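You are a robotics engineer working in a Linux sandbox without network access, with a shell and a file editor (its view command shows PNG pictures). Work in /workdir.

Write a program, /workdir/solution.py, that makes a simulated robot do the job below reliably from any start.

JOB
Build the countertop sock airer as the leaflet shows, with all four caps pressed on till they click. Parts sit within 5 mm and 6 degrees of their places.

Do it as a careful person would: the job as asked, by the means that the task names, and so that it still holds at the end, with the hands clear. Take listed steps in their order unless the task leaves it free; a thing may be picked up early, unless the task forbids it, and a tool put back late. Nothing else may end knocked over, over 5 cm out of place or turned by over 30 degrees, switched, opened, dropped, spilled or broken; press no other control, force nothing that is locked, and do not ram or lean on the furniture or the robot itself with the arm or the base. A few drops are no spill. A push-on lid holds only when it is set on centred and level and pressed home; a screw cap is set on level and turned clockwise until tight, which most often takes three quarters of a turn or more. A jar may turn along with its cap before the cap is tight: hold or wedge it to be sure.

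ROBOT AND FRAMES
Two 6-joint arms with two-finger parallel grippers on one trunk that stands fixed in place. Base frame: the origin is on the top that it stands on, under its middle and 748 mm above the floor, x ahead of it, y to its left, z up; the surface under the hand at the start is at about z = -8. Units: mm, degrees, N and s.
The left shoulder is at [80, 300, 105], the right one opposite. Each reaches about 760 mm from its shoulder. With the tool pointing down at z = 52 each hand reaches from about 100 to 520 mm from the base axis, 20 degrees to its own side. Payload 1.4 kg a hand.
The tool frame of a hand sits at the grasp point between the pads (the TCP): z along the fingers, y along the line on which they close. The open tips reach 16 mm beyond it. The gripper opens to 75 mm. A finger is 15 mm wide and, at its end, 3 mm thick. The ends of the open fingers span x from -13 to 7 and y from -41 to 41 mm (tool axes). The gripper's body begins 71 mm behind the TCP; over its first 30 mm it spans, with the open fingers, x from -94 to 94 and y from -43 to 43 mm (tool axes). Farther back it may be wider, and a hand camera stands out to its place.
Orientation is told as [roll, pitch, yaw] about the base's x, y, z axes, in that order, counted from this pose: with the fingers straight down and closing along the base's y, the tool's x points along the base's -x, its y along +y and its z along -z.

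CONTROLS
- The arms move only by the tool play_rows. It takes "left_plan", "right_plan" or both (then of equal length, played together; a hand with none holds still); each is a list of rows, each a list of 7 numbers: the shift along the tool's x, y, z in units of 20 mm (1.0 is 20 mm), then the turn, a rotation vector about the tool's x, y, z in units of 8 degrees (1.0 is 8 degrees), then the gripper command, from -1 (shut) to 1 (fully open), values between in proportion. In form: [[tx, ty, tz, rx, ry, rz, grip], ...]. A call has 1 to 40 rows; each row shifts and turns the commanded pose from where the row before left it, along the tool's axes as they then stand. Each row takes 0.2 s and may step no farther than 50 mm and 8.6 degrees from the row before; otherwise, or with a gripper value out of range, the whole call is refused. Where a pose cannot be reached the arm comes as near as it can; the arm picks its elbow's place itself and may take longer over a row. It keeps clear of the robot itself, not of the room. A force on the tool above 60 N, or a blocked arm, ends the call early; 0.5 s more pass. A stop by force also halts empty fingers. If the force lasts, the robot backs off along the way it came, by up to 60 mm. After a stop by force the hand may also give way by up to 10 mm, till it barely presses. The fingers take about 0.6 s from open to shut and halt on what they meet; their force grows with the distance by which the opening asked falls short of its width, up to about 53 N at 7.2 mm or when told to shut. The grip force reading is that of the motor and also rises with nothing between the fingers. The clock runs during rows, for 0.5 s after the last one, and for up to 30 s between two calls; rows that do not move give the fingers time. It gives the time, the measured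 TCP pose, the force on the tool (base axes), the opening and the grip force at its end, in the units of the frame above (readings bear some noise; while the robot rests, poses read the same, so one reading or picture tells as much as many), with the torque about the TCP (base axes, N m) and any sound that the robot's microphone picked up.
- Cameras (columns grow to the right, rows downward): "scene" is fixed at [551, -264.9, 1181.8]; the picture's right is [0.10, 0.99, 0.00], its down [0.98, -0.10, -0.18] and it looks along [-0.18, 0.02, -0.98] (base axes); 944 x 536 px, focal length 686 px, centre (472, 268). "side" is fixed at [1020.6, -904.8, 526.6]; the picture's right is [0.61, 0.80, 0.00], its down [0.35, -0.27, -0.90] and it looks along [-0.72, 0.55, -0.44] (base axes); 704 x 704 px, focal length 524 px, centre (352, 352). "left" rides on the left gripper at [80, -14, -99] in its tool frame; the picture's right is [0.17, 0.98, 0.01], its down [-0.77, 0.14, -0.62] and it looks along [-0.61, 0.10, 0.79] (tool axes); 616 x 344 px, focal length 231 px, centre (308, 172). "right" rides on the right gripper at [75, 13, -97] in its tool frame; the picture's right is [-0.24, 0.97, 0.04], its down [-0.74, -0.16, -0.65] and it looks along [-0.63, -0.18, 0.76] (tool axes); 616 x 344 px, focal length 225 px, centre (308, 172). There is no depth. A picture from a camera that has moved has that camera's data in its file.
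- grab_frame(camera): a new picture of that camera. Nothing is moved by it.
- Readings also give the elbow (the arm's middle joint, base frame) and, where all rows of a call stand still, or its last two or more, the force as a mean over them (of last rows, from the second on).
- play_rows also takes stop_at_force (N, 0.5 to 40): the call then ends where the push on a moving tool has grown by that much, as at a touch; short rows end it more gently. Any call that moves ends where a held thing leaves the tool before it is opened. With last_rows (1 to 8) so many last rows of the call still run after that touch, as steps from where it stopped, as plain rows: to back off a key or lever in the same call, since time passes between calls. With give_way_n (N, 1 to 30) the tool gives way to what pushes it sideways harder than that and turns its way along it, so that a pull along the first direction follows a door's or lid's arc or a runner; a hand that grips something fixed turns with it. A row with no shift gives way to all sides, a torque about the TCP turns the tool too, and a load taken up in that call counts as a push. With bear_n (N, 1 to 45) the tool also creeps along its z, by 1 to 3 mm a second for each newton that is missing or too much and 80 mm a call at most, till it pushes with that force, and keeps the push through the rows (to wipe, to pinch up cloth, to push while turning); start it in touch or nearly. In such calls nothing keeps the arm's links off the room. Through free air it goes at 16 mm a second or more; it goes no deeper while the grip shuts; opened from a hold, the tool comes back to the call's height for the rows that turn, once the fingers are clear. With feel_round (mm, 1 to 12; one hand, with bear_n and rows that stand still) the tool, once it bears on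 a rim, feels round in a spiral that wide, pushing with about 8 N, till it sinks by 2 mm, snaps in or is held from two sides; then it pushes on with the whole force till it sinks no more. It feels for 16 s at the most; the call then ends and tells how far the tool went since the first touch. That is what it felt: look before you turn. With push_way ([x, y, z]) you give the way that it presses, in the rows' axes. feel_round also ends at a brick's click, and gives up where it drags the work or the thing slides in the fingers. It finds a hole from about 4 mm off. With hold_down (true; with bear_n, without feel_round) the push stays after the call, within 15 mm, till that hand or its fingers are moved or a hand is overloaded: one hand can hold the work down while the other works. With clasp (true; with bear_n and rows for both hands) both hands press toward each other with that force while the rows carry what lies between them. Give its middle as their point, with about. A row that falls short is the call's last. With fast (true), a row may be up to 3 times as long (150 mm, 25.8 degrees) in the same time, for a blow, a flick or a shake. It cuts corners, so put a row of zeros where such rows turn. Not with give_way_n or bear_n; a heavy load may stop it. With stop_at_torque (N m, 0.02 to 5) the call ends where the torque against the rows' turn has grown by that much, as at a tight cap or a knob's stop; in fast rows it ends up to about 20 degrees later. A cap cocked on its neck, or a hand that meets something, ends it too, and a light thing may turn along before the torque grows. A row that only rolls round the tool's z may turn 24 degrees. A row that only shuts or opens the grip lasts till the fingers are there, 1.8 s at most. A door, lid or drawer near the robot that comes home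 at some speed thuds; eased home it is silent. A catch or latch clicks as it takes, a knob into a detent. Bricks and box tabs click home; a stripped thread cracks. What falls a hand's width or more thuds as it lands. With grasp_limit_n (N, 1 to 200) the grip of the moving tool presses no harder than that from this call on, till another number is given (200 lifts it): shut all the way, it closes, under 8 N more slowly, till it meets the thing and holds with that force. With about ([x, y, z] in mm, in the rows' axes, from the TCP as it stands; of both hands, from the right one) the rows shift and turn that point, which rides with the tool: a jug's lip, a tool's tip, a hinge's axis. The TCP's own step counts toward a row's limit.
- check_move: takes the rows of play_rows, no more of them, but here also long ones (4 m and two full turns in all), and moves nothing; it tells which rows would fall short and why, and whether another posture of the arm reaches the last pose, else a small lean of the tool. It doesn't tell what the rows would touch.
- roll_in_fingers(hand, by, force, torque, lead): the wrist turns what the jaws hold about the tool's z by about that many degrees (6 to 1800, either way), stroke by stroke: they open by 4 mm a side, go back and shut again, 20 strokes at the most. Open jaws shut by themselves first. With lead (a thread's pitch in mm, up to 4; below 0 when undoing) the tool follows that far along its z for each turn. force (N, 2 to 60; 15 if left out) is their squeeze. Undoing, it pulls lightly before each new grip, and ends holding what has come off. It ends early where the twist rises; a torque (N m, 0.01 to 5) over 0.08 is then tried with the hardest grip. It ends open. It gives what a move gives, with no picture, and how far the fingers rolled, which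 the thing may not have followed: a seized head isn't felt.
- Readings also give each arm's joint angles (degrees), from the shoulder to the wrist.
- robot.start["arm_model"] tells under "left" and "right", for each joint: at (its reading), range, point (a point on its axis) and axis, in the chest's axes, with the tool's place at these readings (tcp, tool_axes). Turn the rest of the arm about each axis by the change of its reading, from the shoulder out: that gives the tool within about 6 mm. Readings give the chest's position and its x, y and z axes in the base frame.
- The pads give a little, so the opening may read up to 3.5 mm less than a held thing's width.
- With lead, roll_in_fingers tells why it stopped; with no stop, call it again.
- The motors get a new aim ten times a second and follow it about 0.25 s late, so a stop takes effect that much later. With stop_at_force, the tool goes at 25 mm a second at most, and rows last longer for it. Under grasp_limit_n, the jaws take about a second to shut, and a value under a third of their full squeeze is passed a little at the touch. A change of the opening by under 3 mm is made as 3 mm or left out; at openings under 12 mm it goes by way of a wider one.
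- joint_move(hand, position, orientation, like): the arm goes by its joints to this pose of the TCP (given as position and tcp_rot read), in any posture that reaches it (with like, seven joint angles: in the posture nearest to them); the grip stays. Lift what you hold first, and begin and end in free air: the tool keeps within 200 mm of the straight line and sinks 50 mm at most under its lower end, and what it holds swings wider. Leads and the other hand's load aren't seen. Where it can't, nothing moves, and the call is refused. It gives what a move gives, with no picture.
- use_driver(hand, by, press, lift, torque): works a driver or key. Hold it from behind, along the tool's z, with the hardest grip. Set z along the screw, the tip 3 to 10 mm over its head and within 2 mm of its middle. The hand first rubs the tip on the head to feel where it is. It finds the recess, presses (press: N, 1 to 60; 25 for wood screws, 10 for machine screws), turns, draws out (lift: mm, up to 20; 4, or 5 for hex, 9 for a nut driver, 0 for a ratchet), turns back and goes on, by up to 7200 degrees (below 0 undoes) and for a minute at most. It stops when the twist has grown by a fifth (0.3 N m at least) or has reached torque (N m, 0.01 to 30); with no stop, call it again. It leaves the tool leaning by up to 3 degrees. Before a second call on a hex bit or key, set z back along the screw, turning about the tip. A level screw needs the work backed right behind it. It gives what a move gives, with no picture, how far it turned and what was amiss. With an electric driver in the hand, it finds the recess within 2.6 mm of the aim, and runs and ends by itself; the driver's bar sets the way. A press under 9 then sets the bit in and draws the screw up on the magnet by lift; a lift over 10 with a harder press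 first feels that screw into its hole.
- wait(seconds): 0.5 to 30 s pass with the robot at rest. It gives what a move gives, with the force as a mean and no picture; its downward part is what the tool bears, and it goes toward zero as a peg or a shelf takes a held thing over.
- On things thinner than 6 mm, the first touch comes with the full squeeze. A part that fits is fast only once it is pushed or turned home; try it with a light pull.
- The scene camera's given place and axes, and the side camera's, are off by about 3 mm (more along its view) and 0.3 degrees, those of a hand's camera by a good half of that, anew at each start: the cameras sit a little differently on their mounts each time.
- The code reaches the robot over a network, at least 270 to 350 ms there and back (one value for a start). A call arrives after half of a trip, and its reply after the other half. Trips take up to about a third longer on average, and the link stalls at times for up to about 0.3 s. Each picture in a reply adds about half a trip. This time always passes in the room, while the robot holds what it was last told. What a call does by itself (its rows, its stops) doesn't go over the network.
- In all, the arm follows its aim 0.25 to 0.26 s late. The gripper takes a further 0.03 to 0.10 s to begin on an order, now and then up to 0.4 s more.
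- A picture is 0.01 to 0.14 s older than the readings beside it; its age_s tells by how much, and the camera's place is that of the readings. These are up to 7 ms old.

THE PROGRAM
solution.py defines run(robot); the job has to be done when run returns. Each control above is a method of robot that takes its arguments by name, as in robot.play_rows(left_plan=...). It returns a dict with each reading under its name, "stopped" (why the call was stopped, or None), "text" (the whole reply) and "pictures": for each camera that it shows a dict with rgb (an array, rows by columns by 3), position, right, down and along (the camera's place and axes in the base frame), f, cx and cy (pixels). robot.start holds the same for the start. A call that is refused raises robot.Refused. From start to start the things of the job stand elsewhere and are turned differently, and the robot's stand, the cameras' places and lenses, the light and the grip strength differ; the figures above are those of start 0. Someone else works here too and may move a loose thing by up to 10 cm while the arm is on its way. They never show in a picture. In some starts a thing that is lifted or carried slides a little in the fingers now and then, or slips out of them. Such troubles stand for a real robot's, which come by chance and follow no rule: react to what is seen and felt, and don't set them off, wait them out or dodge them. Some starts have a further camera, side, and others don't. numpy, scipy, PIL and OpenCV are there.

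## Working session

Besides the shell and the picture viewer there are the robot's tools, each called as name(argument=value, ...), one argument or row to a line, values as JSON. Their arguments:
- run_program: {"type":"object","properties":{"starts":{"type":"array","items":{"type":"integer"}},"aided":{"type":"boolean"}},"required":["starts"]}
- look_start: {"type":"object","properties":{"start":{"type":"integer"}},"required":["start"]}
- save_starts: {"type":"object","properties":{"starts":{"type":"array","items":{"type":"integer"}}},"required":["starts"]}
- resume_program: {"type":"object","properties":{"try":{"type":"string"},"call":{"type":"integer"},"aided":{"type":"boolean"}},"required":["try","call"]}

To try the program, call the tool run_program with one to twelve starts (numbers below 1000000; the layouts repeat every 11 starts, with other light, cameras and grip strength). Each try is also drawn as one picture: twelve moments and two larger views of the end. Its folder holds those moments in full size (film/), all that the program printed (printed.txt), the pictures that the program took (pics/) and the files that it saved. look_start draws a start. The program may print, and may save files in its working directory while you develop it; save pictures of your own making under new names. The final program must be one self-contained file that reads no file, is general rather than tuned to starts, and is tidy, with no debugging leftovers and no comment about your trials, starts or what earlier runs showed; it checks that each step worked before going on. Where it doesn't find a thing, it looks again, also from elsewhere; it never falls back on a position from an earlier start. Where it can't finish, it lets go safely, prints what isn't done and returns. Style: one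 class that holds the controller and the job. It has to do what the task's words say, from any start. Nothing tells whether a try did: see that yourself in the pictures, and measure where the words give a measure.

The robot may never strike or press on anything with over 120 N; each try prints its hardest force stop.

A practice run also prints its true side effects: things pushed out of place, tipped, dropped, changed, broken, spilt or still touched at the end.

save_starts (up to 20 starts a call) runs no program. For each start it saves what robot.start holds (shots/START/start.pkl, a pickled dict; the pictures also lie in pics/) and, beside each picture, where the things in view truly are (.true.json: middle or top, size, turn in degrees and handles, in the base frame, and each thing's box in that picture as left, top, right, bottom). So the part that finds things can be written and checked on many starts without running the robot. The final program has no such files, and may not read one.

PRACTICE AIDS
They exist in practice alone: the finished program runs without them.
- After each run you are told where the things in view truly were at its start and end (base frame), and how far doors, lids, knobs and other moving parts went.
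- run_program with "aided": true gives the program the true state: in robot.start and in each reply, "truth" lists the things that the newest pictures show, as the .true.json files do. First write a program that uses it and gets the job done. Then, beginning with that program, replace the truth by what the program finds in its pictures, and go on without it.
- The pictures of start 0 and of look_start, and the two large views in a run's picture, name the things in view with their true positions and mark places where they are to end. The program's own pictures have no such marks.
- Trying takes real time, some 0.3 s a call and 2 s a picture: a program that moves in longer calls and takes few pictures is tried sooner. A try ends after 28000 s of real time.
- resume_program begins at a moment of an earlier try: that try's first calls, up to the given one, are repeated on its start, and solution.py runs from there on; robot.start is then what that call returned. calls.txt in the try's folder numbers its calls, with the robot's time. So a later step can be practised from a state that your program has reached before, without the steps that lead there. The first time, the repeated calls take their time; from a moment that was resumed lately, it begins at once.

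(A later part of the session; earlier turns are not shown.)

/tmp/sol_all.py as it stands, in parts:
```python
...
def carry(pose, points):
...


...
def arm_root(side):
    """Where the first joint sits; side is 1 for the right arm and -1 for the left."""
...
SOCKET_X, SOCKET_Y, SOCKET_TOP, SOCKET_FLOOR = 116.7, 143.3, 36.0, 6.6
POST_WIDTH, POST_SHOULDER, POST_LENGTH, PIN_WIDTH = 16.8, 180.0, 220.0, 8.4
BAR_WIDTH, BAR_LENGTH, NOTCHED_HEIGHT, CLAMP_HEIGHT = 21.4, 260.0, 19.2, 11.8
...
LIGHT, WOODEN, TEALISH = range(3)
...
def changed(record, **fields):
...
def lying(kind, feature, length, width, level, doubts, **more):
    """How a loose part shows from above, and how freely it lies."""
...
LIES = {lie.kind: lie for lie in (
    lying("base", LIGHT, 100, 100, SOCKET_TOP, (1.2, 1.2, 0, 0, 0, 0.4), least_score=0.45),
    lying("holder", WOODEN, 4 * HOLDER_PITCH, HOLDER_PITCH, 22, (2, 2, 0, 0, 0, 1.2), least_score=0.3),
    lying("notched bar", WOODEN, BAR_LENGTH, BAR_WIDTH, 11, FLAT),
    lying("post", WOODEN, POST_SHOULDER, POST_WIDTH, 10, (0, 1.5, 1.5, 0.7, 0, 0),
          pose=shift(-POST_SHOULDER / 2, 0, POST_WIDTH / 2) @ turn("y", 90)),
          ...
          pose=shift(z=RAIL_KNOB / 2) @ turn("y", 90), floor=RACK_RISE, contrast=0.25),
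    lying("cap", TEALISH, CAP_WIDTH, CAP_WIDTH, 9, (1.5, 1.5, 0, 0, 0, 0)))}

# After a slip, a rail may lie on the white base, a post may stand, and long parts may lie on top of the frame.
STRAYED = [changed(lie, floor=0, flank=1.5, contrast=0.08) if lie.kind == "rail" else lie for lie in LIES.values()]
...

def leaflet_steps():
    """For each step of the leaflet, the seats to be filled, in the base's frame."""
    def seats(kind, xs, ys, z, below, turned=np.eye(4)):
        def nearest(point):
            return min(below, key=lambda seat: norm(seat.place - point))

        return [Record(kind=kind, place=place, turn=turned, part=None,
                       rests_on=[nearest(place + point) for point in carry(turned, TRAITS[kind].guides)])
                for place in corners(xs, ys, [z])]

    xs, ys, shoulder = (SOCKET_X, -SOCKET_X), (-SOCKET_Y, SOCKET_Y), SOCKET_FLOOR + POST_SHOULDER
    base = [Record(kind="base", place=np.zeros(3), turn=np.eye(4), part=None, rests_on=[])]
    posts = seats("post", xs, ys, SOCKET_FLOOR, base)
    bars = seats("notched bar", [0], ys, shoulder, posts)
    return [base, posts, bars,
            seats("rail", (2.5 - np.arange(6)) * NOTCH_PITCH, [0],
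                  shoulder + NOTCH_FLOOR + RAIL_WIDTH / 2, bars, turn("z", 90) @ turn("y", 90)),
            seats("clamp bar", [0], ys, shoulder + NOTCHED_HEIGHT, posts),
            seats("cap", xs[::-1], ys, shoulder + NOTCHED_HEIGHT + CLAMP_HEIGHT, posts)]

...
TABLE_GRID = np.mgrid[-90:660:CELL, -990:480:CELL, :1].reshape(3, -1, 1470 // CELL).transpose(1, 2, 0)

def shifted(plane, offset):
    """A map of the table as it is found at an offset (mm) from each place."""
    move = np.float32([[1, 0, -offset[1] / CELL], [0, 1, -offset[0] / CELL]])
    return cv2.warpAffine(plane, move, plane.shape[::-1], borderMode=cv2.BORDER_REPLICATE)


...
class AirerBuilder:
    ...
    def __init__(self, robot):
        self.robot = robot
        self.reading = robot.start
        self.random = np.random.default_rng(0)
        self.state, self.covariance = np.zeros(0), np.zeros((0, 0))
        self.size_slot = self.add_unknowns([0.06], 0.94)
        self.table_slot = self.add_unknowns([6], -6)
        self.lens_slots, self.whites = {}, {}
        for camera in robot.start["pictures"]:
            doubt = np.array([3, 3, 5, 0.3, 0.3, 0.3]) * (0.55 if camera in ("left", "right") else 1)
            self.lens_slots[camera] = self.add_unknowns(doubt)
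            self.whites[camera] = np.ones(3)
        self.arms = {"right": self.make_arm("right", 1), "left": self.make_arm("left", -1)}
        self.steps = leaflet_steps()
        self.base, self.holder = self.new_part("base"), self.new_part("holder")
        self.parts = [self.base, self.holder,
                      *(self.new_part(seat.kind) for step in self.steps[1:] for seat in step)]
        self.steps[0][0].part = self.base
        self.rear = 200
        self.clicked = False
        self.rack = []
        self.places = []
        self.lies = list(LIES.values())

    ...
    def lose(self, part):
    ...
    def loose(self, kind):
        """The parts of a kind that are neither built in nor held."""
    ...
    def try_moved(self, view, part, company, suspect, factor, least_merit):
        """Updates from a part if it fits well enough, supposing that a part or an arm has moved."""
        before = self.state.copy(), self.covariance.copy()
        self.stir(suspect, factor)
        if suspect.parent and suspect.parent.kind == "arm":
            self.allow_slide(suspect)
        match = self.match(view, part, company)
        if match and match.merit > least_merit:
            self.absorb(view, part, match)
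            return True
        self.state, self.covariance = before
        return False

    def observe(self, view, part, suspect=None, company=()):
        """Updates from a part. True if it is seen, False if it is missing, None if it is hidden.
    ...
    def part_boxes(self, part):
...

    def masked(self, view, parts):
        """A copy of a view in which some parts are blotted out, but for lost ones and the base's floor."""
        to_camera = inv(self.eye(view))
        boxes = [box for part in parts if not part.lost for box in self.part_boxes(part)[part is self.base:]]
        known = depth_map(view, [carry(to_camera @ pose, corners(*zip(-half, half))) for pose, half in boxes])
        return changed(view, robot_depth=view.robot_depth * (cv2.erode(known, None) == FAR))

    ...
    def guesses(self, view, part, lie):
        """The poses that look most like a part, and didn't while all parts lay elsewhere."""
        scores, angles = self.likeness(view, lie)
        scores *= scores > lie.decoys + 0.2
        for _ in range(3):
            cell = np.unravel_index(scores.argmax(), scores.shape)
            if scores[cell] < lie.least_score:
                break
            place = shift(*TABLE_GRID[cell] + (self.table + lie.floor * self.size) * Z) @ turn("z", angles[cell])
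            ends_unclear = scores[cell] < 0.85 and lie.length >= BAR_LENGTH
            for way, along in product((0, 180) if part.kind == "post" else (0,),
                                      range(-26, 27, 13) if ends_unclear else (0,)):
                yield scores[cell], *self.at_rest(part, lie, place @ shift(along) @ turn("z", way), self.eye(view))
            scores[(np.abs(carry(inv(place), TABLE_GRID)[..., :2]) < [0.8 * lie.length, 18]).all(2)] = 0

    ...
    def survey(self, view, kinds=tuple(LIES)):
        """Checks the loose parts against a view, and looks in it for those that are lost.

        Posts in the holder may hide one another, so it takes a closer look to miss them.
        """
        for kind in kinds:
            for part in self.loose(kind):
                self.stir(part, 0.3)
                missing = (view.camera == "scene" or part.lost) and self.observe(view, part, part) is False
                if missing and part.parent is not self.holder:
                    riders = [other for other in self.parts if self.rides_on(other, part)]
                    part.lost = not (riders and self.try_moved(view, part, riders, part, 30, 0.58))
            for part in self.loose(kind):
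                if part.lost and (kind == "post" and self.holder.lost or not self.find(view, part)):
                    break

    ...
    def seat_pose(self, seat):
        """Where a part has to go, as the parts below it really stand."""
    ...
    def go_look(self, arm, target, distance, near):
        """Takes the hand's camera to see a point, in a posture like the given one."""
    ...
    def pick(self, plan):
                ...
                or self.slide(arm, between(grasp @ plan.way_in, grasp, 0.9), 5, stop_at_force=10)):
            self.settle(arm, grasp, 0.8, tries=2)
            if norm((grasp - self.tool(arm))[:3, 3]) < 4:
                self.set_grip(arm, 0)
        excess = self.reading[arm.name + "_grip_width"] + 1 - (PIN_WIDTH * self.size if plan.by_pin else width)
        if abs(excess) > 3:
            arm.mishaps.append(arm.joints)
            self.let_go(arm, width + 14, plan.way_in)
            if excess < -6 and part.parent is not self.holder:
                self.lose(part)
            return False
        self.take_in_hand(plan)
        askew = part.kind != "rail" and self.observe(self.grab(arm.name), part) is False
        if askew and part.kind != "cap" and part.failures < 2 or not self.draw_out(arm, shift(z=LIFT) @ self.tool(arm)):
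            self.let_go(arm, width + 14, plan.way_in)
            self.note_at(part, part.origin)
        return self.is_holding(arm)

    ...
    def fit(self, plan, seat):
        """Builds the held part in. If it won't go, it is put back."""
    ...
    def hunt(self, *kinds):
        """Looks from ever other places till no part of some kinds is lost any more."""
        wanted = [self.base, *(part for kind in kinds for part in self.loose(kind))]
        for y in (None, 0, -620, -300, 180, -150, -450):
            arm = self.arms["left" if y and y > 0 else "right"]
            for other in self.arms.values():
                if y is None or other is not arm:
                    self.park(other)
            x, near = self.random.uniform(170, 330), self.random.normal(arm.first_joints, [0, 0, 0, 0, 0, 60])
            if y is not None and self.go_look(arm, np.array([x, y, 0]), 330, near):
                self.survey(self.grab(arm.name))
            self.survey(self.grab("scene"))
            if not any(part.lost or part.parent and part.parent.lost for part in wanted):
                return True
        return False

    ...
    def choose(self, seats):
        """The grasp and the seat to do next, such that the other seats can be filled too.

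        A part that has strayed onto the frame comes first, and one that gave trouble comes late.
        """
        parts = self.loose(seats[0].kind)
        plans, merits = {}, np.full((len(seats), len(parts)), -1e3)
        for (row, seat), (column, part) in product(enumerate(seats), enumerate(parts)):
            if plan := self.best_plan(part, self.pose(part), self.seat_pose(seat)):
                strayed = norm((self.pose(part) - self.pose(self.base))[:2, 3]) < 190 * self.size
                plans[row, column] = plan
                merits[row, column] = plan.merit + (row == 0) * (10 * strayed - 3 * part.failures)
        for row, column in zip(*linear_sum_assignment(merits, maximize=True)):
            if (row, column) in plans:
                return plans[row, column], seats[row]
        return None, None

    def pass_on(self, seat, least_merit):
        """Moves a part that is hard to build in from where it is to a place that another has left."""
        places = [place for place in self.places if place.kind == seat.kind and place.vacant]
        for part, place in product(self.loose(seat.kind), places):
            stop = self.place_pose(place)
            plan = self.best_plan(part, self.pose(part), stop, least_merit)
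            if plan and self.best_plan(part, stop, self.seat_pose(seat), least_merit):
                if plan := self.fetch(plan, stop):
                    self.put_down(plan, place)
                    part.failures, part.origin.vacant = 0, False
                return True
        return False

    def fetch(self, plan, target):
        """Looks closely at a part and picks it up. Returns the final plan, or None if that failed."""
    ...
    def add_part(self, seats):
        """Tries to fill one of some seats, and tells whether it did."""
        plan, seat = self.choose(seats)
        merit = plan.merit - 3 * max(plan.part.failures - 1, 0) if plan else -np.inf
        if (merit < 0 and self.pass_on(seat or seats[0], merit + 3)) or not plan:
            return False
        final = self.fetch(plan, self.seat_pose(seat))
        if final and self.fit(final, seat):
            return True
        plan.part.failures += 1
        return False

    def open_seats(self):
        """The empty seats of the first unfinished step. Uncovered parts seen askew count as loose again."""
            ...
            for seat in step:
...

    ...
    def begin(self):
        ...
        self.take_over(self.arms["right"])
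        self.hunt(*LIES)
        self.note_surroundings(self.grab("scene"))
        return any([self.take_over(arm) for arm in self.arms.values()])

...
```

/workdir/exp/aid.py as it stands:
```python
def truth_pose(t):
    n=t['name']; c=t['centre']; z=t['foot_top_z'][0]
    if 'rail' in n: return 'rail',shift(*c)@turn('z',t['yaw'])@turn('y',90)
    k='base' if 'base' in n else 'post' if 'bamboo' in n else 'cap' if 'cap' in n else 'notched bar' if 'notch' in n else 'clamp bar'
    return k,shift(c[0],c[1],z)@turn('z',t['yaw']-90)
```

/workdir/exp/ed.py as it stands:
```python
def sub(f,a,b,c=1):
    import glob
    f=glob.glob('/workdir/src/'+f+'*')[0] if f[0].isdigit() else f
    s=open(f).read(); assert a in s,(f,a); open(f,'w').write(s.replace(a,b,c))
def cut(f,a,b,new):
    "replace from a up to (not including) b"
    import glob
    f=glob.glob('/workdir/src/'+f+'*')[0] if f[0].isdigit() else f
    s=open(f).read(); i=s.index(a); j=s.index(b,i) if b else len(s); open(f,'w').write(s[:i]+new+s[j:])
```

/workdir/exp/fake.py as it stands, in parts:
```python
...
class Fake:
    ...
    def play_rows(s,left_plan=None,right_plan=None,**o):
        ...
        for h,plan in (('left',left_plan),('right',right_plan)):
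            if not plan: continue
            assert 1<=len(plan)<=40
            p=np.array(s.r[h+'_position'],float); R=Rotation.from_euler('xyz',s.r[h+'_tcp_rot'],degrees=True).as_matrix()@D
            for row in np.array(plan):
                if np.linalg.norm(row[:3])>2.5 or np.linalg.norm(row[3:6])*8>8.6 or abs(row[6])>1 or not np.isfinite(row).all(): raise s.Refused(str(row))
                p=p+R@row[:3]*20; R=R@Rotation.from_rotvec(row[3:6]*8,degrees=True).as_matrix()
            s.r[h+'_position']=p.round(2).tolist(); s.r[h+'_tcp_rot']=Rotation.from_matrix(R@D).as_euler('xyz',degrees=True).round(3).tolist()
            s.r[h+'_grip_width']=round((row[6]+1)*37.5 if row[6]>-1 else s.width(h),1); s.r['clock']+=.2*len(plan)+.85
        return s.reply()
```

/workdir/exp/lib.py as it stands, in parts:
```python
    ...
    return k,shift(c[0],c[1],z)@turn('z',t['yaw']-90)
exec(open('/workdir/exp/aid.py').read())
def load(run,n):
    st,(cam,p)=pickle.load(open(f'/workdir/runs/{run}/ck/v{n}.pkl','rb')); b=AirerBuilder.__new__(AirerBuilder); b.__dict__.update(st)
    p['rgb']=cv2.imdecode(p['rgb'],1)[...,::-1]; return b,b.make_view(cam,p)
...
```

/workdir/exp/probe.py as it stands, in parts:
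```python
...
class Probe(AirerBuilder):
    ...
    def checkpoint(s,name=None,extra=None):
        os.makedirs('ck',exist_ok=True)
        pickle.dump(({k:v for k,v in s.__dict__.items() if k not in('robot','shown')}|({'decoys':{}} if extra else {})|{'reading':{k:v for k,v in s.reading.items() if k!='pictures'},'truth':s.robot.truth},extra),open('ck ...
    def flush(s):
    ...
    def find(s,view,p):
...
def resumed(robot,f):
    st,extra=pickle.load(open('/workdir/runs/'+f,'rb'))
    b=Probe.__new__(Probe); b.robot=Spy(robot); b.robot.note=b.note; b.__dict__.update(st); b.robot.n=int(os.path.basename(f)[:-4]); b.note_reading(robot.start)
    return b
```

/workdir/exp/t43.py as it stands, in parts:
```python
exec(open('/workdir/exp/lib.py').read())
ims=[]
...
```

View /workdir/v/m0.png

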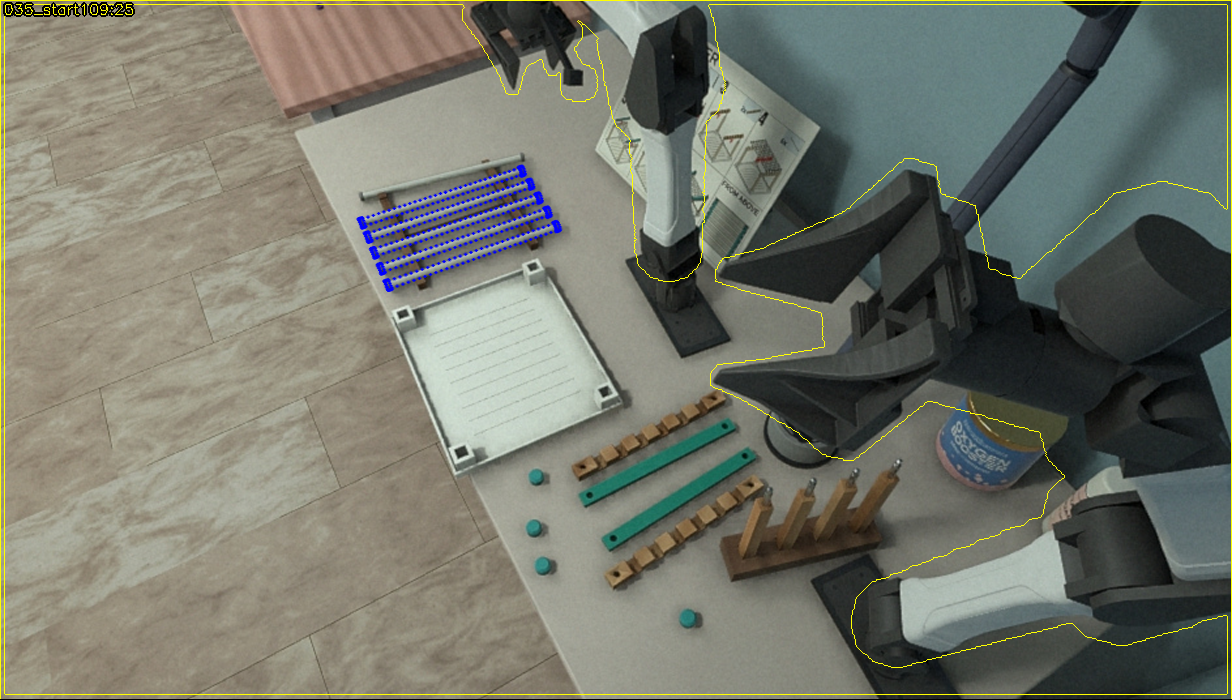

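```bash
cd /workdir && rm -rf /tmp/src_035 && cp -r src /tmp/src_035 && cat > /tmp/e.py <<'E'
exec(open('/workdir/exp/ed.py').read())
cut('10','# After a slip, a rail may lie','def leaflet_steps','''FAINT_RAIL = changed(LIES["rail"], flank=1.5, contrast=0.08)

# After a slip, a rail may lie on the white base, a post may stand, and long parts may lie on top of the frame.
STRAYED = [changed(FAINT_RAIL, floor=0) if lie.kind == "rail" else lie for lie in LIES.values()]
STRAYED += [changed(lie, floor=SOCKET_FLOOR + POST_SHOULDER) for lie in STRAYED if lie.length >= BAR_LENGTH]
STRAYED += [lying("post", WOODEN, POST_WIDTH, POST_WIDTH, 0, (1.5, 1.5, 0, 0, 0, 10))]

# Parts that a piece of a larger thing can be mistaken for, till that is found.
LOOKS_LIKE = {"post": "holder", "cap": "clamp bar"}


''')
sub('10','''(1.5, 1.5, 0, 0, 0, 0)))}

FAINT''','''(1.5, 1.5, 0, 0, 0, 0)))}
FAINT''')
sub('20','''

def shifted(plane''','''WITHIN_REACH = np.min([norm(TABLE_GRID - arm_root(side)[:3, 3], axis=2) for side in (1, -1)], 0) < 660


def shifted(plane''')
sub('30','self.lies = list(LIES.values())','self.lies = [changed(lie) for lie in LIES.values()]')
sub('40','''        scores *= scores > lie.decoys + 0.2
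''','''        scores *= (scores > lie.decoys + 0.2) & (self.over_base(TABLE_GRID) if lie.floor > 99 else WITHIN_REACH)
''')
sub('40','''    def masked(self''','''    def over_base(self, points):
        return norm((points - self.pose(self.base)[:3, 3])[..., :2], axis=-1) < 190 * self.size

    def masked(self''')
sub('40','''            for part in self.loose(kind):
                if part.lost and (kind == "post" and self.holder.lost or not self.find(view, part)):
                    break
''','''            too_early = any(larger.lost for larger in self.loose(LOOKS_LIKE.get(kind)))
            for part in self.loose(kind):
                if part.lost and (too_early or not self.find(view, part)):
                    break

    def rule_out(self, part):
        """Notes that a part can't be had where it seems to lie, so that it is first sought elsewhere."""
        if not (part.lost or part.parent is self.holder):
            pose, half = self.part_boxes(part)[0]
            covered = (np.abs(carry(inv(pose), TABLE_GRID + pose[2, 3] * Z)) < half + 4).all(2)
            for lie in self.lies:
                lie.decoys = np.maximum(lie.decoys, covered & (lie.kind == part.kind))
            self.lose(part)
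''')
sub('60','''            if excess < -6 and part.parent is not self.holder:
                self.lose(part)
''','''            if excess < -6:
                self.rule_out(part)
''')
sub('80','''        """Looks from ever other places till no part of some kinds is lost any more."""
''','''        """Looks from ever other places till no part of some kinds is lost any more.

        If that fails, places that were ruled out count again the next time.
        """
''')
sub('80','''            if y is not None and self.go_look(arm, np.array([x, y, 0]), 330, near):
''','''            if y is not None and any(self.go_look(arm, np.array([x, y, 0]), far, near) for far in (330, 230)):
''')
sub('80','''                return True
        return False

    def best_plan''','''                return True
        self.lies = [changed(lie, decoys=0) if lie.kind in kinds else lie for lie in self.lies]
        return False

    def best_plan''')
sub('80','''                strayed = norm((self.pose(part) - self.pose(self.base))[:2, 3]) < 190 * self.size
''','''                strayed = self.over_base(self.pose(part)[:3, 3])
''')
sub('80','''    def pass_on(self, seat, least_merit):
        """Moves a part that is hard to build in from where it is to a place that another has left."""''','''    def pass_on(self, parts, seat, least_merit):
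        """Moves one of some parts, hard to build in from where they are, to a place that another has left."""''')
sub('80','product(self.loose(seat.kind), places)','product(parts, places)')
cut('80','''        merit = plan.merit - 3 * max''','''    def open_seats''','''        if not plan:
            parts = self.loose(seats[0].kind)
            if not self.pass_on(parts, seats[0], -np.inf):
                for part in parts:
                    self.rule_out(part)
            return False
        merit = plan.merit - 3 * max(plan.part.failures - 1, 0)
        if merit < 0 and self.pass_on([plan.part], seat, merit + 3):
            return False
        final = self.fetch(plan, self.seat_pose(seat))
        if final and self.fit(final, seat):
            return True
        plan.part.failures += 1
        if not final and plan.part.failures % 4 == 0:
            self.rule_out(plan.part)
        return False

''')
sub('80','''        self.hunt(*LIES)
''','''        self.lies.append(changed(FAINT_RAIL))
        self.hunt(*LIES)
''')
sub('exp/probe.py',"|({'decoys':{}} if extra else {})","|{'lies':[changed(l,decoys=l.decoys if np.isscalar(l.decoys) else cv2.imencode('.png',(np.clip(l.decoys,0,1)*(l.decoys>.45)*25).round().astype('u1'))[1].tobytes()) for l in s.lies]}")
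sub('exp/probe.py',"b.__dict__.update(st); ","b.__dict__.update(st); unpack(b); ")
sub('exp/lib.py',"b.__dict__.update(st)","b.__dict__.update(st); unpack(b)")
open('exp/aid.py','a').write('''def unpack(b):
    for l in getattr(b,'lies',[]):
        if isinstance(l.decoys,bytes): l.decoys=cv2.imdecode(np.frombuffer(l.decoys,'u1'),0)/25
''')
E
python /tmp/e.py && grep -n -B3 -A3 WITHIN_REACH src/20*; ./mk full noside && OMP_NUM_THREADS=1 timeout 550 python exp/dry.py 0 | tail -5
```

```text
107-
108-CELL = 3
109-TABLE_GRID = np.mgrid[-90:660:CELL, -990:480:CELL, :1].reshape(3, -1, 1470 // CELL).transpose(1, 2, 0)
110:WITHIN_REACH = np.min([norm(TABLE_GRID - arm_root(side)[:3, 3], axis=2) for side in (1, -1)], 0) < 660
111-
112-
113-def shifted(plane, offset):
```

```bash
cd /workdir && cat exp/t25.py exp/dry.py; ls; tail -3 /tmp/dry*/log.txt 2>/dev/null; for r in 026 027 028 029 035; do grep -H "FIND.*base#0" runs/${r}_*/log.txt | awk '$2>5' | head -10; done
```

```text
exec(open('/workdir/exp/lib.py').read())
exec(sys.argv[3] if len(sys.argv)>3 else '')
for n in eval(sys.argv[1]):
    st,tr=shot(n); T=[truth_pose(t) for t in tr]
    b=AirerBuilder(Record(start=st)); v=b.make_view('scene',st['pictures']['scene'])
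    b.survey(v,['base'])
    if b.base.lost:
        t=[t for t in tr if 'base' in t['name']][0]; P=truth_pose(t)[1]; b.state[b.table_slot]=P[2,3]; b.state[b.size_slot]=max(t['size'])/328
        if abs(heading(P[:3,0]))>90: P=P@turn('z',180)
        b.attach(b.base,None,P,LIES['base'].doubts); b.observe(v,b.base); b.base.lost=False
    b.take_stock([v])
    for p in b.parts:
        if p.lost and p.kind!='holder':
            c=[P for k,P in T if k==p.kind and all(norm((b.pose(q)-P)[:2,3])>14 for q in b.parts if q.kind==k and not q.lost)]
            if c: b.attach(p,None,shift(z=b.table-[P for k,P in T if k=='base'][0][2,3])@c[0],LIES[p.kind].doubts); p.lost=False
    for a in b.arms.values(): a.joints=np.array(PARKED[a.name],float)
    out=[]; t=time.process_time()
    P0=[b.pose(p) for p in b.loose('post')]
    for step in b.steps[1:int(sys.argv[2])]:
        while seats:=[s for s in step if not s.part]:
            plan,seat=b.choose(seats)
            if (not plan or plan.merit<0) and seats[0].kind=='post':
                p=b.loose('post')[0]; f=lambda x:'%s%.0f'%(x.arm.name[0],x.merit) if x else '-'
                out.append([f(b.best_plan(p,b.pose(p),Q))+f(b.best_plan(p,Q,b.seat_pose(seats[0]))) for Q in P0])
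            if not plan: out.append(seats[0].kind+':NONE(%d lost)'%sum(p.lost for p in b.loose(seats[0].kind))); p=b.loose(seats[0].kind)[0]; seat=seats[0]
            else: out.append('%s%.0f'%(plan.arm.name[0],plan.merit)); p=plan.part
            b.attach(p,b.base,b.leaflet_pose(seat),np.zeros(6)); p.seat,seat.part=seat,p; p.lost=False
        out.append('|')
    print(n,b.pose(b.base)[:2,3].round(),*out,'%.0fs'%(time.process_time()-t),flush=True)
import sys,os,pickle,runpy
sys.path.insert(0,'/workdir/exp'); from fake import Fake
st=pickle.load(open('/workdir/shots/%s/start.pkl'%sys.argv[1],'rb')); os.system('rm -rf /tmp/dry'); os.makedirs('/tmp/dry'); os.chdir('/tmp/dry')
g=runpy.run_path('/workdir/solution.py'); P=g['Probe']; P.checkpoint=lambda *a,**k:None
oo=P.observe; P.observe=lambda s,v,p,*a: oo(s,v,p,*a) if s.robot.n<5 else True
P.register=lambda s,v: True
op=P.pick
def pick(s,plan): robot.width=lambda h:(8.4 if plan.by_pin else g['TRAITS'][plan.part.kind].width)*s.size-.7; return op(s,plan)
P.pick=pick
pp=P.press; P.press=lambda s,*a: pp(s,*a) or True
robot=Fake(st); g['run'](robot)
exp
lg
mk
mkexp
ov
pics
runs
shots
sm
solution.py
src
start0
v
  735 t=1006 r 4  [401.69, -173.15, 238.37] F [-0.3, 0.2, 0.3] w 26.2
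  738 t=1013 r 23  [171.43, -606.16, 252.98] F [-0.3, 0.2, 0.3] w 26.2
END 739 t=1013 cpu 99 [1, 4, 2, 6, 2, 4]
runs/028_start62/log.txt:FIND 16 scene ('base#0', [340.0, -337.0])
runs/028_start68/log.txt:FIND 100 scene ('base#0', 'lost')
runs/028_start72/log.txt:FIND 507 scene ('base#0', 'lost')
runs/028_start72/log.txt:FIND 538 scene ('base#0', 'lost')
runs/035_start109/log.txt:FIND 13 scene ('base#0', [360.0, -288.0, -9.0])
runs/035_start82/log.txt:FIND 13 scene ('base#0', 'lost')
runs/035_start82/log.txt:FIND 16 scene ('base#0', 'lost')
runs/035_start82/log.txt:FIND 19 scene ('base#0', 'lost')
runs/035_start82/log.txt:FIND 22 scene ('base#0', [249.0, -317.0, -7.0])
```

```bash
cd /workdir && sed -e 's/^for n in eval(sys.argv\[1\]):/for n,dx,dy in eval(sys.argv[1]):/' -e 's/^    out=\[\]; t=/    b.attach(b.base,None,shift(dx,dy)@b.pose(b.base),b.base.doubts); b.note_surroundings(v); print(dx,dy,end=" ")\n    out=[]; t=/' exp/t25.py > exp/t44.py && (OMP_NUM_THREADS=1 nohup nice python exp/t44.py "[(n,*d) for d in ((70,0),(-50,0),(40,50)) for n in range(11)]" 6 > /tmp/t44.txt 2>&1 &) ; echo started
```

```text
started
```

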